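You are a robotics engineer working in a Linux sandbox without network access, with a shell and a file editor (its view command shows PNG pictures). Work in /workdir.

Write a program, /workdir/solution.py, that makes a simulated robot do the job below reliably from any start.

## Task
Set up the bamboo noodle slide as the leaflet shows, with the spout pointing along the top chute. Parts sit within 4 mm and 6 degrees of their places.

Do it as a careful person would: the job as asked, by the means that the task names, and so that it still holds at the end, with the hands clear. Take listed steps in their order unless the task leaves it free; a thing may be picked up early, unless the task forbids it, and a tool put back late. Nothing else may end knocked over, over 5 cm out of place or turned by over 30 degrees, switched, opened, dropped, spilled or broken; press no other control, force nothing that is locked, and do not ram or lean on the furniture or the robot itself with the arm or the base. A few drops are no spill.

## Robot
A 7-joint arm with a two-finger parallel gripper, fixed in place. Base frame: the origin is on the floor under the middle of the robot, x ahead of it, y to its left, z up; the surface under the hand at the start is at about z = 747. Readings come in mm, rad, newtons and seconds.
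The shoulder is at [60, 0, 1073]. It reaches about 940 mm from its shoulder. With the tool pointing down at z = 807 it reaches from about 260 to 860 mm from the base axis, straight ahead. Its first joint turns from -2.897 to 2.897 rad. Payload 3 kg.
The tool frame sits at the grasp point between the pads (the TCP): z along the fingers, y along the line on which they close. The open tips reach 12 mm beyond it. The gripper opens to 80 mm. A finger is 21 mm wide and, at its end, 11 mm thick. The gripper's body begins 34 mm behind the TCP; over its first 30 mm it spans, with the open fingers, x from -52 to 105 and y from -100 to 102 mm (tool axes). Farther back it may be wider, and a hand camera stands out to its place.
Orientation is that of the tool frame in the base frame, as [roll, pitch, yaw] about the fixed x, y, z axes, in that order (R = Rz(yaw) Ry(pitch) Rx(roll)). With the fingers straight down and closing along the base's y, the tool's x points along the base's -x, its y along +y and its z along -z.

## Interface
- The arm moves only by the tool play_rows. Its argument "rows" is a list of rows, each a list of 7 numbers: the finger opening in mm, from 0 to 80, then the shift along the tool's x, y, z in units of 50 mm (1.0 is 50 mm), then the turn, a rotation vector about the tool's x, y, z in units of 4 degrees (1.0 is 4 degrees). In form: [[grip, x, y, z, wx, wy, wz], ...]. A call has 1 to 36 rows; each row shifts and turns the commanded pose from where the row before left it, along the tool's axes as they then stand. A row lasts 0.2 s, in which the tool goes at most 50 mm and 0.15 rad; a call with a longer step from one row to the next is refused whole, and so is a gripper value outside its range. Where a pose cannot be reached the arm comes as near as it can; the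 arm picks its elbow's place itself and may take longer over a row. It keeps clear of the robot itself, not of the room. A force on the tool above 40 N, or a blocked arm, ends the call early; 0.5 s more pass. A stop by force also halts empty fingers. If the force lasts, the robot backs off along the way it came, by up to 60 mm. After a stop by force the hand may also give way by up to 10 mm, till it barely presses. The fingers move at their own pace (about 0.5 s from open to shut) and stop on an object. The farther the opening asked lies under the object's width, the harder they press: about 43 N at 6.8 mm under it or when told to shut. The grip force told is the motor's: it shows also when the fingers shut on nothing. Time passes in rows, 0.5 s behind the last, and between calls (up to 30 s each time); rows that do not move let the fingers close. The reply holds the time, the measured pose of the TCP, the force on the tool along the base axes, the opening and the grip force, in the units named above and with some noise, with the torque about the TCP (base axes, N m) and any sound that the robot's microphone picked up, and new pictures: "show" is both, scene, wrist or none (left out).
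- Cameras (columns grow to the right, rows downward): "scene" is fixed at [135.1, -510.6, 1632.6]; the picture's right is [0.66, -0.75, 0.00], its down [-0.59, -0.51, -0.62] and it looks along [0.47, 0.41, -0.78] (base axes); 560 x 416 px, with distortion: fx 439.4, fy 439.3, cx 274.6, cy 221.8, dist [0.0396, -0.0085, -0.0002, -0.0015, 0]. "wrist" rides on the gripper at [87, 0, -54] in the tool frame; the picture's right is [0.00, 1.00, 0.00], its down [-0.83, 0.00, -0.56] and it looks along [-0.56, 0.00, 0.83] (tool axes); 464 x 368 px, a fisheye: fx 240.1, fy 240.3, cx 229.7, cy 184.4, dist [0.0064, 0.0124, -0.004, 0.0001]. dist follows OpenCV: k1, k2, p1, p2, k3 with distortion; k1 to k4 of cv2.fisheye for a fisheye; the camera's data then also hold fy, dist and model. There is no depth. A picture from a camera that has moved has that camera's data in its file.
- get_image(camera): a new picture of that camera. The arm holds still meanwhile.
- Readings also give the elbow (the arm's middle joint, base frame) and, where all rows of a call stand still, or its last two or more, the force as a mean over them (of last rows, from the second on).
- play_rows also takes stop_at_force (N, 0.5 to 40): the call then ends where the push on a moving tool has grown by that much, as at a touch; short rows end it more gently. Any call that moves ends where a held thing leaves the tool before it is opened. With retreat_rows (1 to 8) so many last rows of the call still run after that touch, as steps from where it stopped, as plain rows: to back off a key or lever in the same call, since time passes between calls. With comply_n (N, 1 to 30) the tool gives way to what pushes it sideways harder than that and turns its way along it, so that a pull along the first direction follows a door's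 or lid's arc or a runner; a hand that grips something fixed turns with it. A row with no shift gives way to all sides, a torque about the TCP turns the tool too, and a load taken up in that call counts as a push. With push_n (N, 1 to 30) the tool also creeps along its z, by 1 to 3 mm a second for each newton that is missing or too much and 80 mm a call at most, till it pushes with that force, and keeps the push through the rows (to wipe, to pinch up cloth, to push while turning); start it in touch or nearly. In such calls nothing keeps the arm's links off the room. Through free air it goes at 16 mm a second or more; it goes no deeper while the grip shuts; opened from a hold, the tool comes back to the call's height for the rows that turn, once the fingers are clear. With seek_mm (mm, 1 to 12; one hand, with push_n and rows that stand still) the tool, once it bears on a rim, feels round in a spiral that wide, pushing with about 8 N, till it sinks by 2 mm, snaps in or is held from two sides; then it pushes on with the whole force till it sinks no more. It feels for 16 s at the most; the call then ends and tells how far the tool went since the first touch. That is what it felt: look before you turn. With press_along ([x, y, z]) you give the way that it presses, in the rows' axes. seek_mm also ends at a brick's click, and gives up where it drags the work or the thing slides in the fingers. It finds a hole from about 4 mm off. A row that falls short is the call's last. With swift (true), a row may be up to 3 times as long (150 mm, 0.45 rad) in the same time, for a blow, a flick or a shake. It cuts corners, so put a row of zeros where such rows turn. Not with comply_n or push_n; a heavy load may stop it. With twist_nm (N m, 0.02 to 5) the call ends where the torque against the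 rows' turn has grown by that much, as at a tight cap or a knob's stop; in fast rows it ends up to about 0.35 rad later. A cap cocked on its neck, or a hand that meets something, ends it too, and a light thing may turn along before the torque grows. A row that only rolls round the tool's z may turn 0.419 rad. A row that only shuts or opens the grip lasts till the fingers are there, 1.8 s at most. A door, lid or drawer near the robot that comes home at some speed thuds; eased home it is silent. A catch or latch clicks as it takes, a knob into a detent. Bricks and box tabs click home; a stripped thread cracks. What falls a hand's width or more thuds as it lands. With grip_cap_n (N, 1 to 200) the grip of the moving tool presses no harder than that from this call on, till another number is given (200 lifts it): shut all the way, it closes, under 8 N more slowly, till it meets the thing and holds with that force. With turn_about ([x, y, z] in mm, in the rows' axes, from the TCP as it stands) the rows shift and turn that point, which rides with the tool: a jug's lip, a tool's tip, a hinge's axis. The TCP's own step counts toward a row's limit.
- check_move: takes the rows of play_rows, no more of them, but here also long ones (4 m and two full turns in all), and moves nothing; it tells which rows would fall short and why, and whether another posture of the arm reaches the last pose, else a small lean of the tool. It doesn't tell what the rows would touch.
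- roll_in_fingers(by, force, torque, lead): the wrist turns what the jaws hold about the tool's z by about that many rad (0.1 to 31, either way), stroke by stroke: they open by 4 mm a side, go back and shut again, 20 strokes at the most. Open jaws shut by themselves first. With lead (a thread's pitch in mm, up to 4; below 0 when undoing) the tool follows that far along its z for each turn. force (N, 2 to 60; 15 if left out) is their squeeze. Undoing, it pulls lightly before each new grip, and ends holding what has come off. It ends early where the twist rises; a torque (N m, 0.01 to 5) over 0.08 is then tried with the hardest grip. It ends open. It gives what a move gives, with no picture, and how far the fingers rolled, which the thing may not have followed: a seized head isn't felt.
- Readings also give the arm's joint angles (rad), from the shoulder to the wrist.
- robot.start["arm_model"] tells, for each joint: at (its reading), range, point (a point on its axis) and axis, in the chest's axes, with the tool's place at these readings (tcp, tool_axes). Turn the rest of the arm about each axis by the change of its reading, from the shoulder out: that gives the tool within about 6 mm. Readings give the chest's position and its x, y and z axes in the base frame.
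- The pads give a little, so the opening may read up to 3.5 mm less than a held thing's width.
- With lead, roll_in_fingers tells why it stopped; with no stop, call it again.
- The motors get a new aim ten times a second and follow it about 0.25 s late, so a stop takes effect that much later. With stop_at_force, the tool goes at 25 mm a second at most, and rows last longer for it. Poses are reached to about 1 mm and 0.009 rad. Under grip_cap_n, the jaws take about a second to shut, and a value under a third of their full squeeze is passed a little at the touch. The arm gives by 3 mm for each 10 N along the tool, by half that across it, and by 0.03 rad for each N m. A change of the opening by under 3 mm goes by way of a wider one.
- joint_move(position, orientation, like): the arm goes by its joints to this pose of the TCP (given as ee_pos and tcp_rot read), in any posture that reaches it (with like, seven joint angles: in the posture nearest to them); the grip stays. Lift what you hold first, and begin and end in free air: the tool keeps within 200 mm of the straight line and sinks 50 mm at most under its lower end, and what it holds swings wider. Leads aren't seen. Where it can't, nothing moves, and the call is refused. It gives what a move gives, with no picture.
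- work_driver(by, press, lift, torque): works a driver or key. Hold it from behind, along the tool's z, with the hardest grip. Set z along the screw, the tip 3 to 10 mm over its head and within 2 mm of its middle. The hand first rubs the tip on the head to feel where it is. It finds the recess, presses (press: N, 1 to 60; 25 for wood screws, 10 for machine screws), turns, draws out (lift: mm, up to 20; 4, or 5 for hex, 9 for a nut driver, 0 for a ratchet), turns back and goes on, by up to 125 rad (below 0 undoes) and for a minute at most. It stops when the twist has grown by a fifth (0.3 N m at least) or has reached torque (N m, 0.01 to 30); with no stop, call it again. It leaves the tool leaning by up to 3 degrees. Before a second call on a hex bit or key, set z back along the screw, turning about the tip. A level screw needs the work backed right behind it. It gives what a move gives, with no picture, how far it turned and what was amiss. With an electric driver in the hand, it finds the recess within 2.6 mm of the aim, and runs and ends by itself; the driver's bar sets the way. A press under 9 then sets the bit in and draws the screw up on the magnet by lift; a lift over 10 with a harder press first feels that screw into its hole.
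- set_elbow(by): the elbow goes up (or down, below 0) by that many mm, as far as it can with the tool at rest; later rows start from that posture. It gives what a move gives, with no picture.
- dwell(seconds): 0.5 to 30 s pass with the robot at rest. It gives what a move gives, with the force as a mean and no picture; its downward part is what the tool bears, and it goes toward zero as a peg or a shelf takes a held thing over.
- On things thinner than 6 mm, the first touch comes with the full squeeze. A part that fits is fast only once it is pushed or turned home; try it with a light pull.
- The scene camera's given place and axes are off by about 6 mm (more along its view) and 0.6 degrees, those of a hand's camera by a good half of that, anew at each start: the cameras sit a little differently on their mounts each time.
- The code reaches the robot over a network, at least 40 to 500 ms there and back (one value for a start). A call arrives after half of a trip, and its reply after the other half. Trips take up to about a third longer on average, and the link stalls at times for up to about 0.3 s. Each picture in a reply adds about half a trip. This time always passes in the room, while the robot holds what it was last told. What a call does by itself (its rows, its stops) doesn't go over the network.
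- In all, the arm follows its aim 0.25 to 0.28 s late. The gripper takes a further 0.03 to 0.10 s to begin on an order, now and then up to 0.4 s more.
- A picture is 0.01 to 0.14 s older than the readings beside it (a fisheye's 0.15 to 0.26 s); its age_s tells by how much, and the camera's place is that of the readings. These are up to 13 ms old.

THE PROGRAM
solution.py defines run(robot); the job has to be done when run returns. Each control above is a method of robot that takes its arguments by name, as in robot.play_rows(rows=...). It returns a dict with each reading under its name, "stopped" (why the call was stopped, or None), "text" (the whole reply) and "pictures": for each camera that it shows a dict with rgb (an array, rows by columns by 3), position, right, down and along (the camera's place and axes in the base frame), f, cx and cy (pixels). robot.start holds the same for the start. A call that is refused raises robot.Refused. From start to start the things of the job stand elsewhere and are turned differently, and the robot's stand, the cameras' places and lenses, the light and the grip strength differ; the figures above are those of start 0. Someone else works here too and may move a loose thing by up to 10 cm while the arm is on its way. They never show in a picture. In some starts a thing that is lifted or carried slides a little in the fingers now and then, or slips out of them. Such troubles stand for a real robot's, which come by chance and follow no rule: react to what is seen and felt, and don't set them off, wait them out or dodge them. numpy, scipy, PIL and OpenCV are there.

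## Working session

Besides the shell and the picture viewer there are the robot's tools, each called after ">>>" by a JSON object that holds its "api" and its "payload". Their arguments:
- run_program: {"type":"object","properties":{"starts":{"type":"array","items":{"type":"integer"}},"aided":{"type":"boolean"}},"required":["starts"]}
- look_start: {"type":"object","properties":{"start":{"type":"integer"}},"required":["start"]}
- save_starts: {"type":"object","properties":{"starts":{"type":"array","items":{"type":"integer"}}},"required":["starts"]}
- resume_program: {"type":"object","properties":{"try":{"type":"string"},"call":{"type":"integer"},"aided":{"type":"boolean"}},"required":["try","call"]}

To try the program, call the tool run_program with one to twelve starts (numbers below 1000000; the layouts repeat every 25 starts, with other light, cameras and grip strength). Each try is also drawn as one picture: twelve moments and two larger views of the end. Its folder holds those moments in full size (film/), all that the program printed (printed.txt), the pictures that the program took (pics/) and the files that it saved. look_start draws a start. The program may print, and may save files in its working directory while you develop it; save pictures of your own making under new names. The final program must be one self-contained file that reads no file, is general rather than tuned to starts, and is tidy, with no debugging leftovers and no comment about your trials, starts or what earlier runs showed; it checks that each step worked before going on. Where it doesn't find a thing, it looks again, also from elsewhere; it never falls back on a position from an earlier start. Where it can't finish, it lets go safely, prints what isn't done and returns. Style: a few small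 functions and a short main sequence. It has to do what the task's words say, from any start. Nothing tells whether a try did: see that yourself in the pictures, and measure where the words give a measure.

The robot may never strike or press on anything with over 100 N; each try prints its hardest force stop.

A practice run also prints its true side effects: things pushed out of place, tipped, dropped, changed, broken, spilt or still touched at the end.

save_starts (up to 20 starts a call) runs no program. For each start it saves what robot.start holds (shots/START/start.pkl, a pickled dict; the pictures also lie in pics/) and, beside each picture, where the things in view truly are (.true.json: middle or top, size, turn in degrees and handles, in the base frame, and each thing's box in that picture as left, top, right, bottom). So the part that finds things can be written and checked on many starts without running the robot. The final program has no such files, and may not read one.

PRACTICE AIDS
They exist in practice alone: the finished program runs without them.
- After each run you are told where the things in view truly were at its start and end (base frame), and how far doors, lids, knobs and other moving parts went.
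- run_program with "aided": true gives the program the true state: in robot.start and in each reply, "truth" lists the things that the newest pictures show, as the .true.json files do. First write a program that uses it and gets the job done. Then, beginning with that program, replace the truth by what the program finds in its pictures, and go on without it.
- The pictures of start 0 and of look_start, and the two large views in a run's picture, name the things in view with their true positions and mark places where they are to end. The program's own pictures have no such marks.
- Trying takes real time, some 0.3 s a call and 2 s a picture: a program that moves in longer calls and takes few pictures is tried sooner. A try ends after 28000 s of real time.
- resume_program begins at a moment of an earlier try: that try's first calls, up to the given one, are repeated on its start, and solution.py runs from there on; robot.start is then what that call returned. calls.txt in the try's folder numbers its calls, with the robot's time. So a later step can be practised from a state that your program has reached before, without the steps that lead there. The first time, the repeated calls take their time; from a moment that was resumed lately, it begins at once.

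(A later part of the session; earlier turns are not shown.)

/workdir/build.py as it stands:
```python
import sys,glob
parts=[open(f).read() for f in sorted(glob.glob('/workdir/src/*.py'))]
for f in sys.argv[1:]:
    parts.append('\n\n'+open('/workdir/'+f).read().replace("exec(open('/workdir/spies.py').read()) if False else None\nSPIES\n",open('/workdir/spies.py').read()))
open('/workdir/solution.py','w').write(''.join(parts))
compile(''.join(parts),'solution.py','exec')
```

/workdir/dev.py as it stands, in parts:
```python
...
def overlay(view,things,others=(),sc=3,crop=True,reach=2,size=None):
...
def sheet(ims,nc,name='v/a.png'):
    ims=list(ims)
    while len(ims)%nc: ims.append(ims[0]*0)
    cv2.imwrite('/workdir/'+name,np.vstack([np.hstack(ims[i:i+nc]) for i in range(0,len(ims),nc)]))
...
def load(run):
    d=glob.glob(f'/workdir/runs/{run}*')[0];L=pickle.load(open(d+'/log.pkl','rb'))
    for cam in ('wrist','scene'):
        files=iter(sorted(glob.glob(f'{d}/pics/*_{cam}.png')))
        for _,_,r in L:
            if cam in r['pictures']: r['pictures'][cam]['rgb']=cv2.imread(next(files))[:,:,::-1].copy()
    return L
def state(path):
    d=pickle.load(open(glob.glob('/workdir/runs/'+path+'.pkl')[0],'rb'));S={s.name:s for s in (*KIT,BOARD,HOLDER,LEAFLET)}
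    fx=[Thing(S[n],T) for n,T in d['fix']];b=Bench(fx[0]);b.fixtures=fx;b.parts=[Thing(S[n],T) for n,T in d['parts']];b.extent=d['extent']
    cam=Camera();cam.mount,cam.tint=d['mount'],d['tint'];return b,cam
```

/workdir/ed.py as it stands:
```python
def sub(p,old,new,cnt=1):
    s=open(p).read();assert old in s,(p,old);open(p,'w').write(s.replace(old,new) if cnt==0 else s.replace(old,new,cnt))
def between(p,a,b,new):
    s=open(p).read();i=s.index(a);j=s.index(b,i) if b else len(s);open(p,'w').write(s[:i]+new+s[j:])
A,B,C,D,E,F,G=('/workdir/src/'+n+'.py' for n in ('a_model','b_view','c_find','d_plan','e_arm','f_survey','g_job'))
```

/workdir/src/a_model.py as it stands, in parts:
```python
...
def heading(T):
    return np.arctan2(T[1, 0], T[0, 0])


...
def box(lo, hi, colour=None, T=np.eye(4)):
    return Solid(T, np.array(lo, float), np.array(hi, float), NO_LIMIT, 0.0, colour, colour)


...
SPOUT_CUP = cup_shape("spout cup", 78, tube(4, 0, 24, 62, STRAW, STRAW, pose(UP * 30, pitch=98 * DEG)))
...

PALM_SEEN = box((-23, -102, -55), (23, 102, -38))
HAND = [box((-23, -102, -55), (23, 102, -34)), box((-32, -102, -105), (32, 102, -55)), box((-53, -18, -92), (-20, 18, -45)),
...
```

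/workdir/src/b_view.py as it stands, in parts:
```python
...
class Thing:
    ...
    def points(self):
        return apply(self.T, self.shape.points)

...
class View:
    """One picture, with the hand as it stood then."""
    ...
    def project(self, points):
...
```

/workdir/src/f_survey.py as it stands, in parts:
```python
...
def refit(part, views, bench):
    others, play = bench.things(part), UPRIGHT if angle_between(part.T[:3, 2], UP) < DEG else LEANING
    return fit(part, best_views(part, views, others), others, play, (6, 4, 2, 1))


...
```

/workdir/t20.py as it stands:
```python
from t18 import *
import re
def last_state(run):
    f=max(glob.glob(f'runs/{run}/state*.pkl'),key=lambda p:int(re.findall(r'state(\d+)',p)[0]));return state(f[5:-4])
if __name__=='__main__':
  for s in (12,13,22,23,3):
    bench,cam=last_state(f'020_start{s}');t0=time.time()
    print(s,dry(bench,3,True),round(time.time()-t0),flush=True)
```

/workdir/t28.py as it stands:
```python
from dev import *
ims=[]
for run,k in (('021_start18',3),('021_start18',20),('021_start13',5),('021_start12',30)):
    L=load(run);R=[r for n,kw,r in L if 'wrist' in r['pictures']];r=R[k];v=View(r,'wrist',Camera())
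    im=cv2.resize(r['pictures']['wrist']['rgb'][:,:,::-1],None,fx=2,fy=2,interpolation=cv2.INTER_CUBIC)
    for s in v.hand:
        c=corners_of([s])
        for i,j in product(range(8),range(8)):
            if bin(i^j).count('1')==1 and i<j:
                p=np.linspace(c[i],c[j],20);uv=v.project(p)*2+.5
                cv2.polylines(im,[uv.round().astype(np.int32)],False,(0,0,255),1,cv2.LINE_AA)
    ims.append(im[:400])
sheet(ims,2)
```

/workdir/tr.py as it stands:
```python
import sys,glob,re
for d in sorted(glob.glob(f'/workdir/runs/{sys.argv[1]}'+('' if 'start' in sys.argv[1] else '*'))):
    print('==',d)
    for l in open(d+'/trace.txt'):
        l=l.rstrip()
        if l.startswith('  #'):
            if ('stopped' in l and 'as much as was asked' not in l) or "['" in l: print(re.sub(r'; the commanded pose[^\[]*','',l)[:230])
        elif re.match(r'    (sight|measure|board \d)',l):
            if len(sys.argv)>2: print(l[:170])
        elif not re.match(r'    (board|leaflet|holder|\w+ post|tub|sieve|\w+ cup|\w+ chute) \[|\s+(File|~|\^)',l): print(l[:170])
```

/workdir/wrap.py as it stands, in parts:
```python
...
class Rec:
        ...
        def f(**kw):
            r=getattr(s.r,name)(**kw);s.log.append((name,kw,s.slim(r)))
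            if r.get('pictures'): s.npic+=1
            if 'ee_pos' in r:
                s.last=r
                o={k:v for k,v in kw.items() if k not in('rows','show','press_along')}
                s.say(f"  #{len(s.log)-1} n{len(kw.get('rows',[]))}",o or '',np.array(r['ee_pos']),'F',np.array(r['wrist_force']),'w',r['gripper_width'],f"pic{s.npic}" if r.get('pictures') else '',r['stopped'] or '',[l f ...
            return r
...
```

View /workdir/v/a.png

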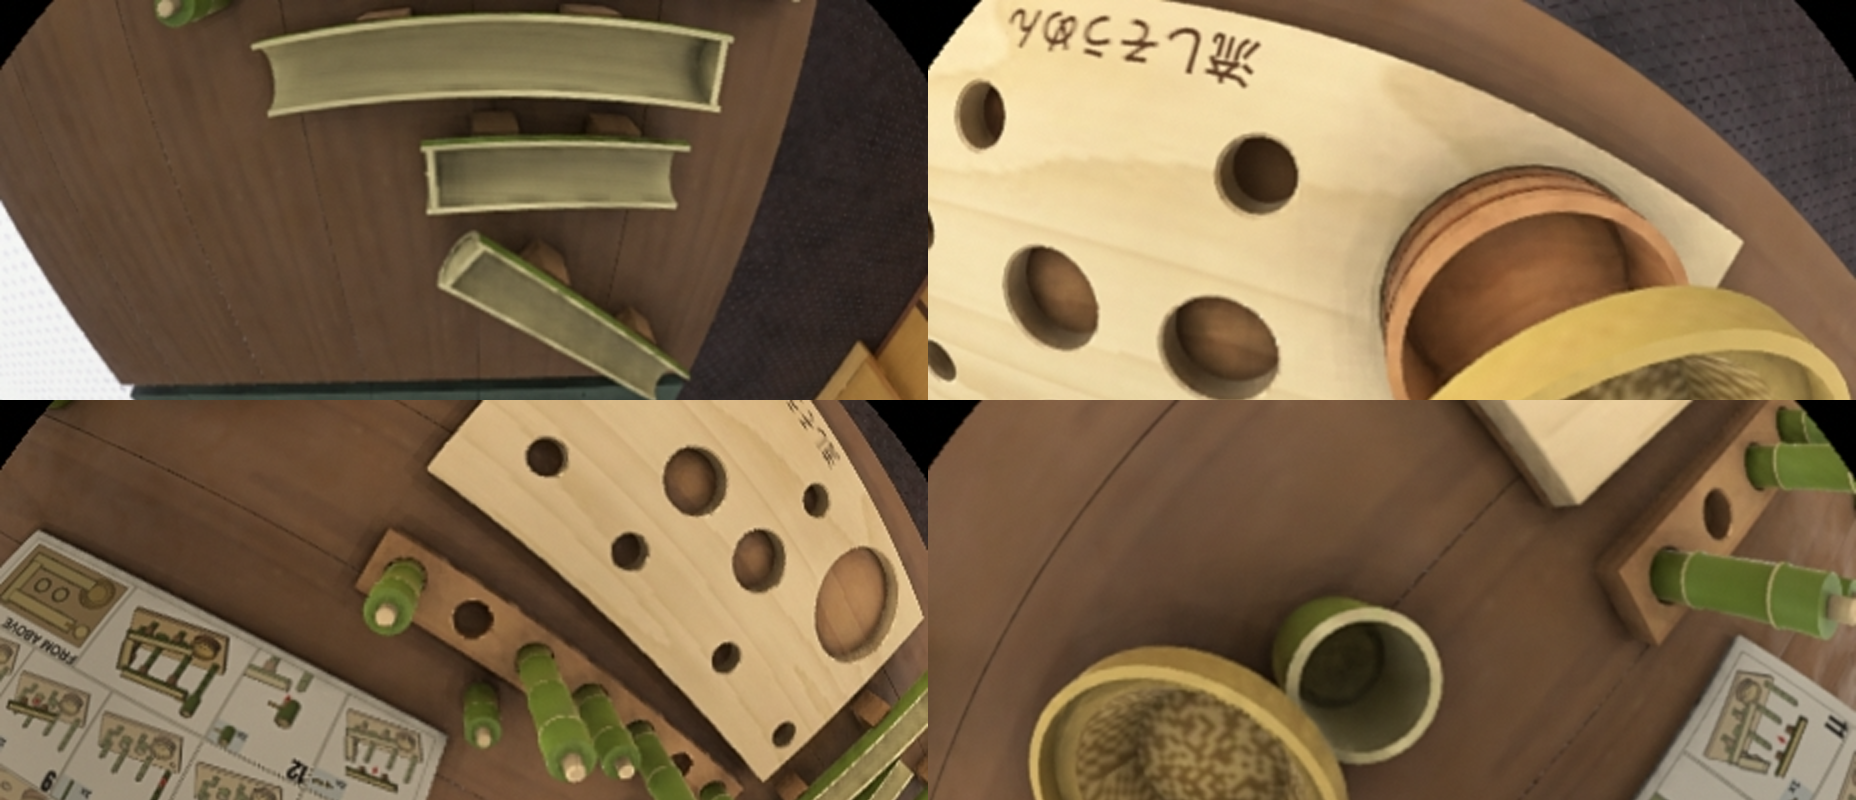

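```bash
cd /workdir && sed -i 's/ims.append(im\[:400\])/ims.append(cv2.resize(im[400:],None,fx=.8,fy=.8,interpolation=cv2.INTER_AREA))/' t28.py && python t28.py
```

```text
(no output)
```

View /workdir/v/a.png

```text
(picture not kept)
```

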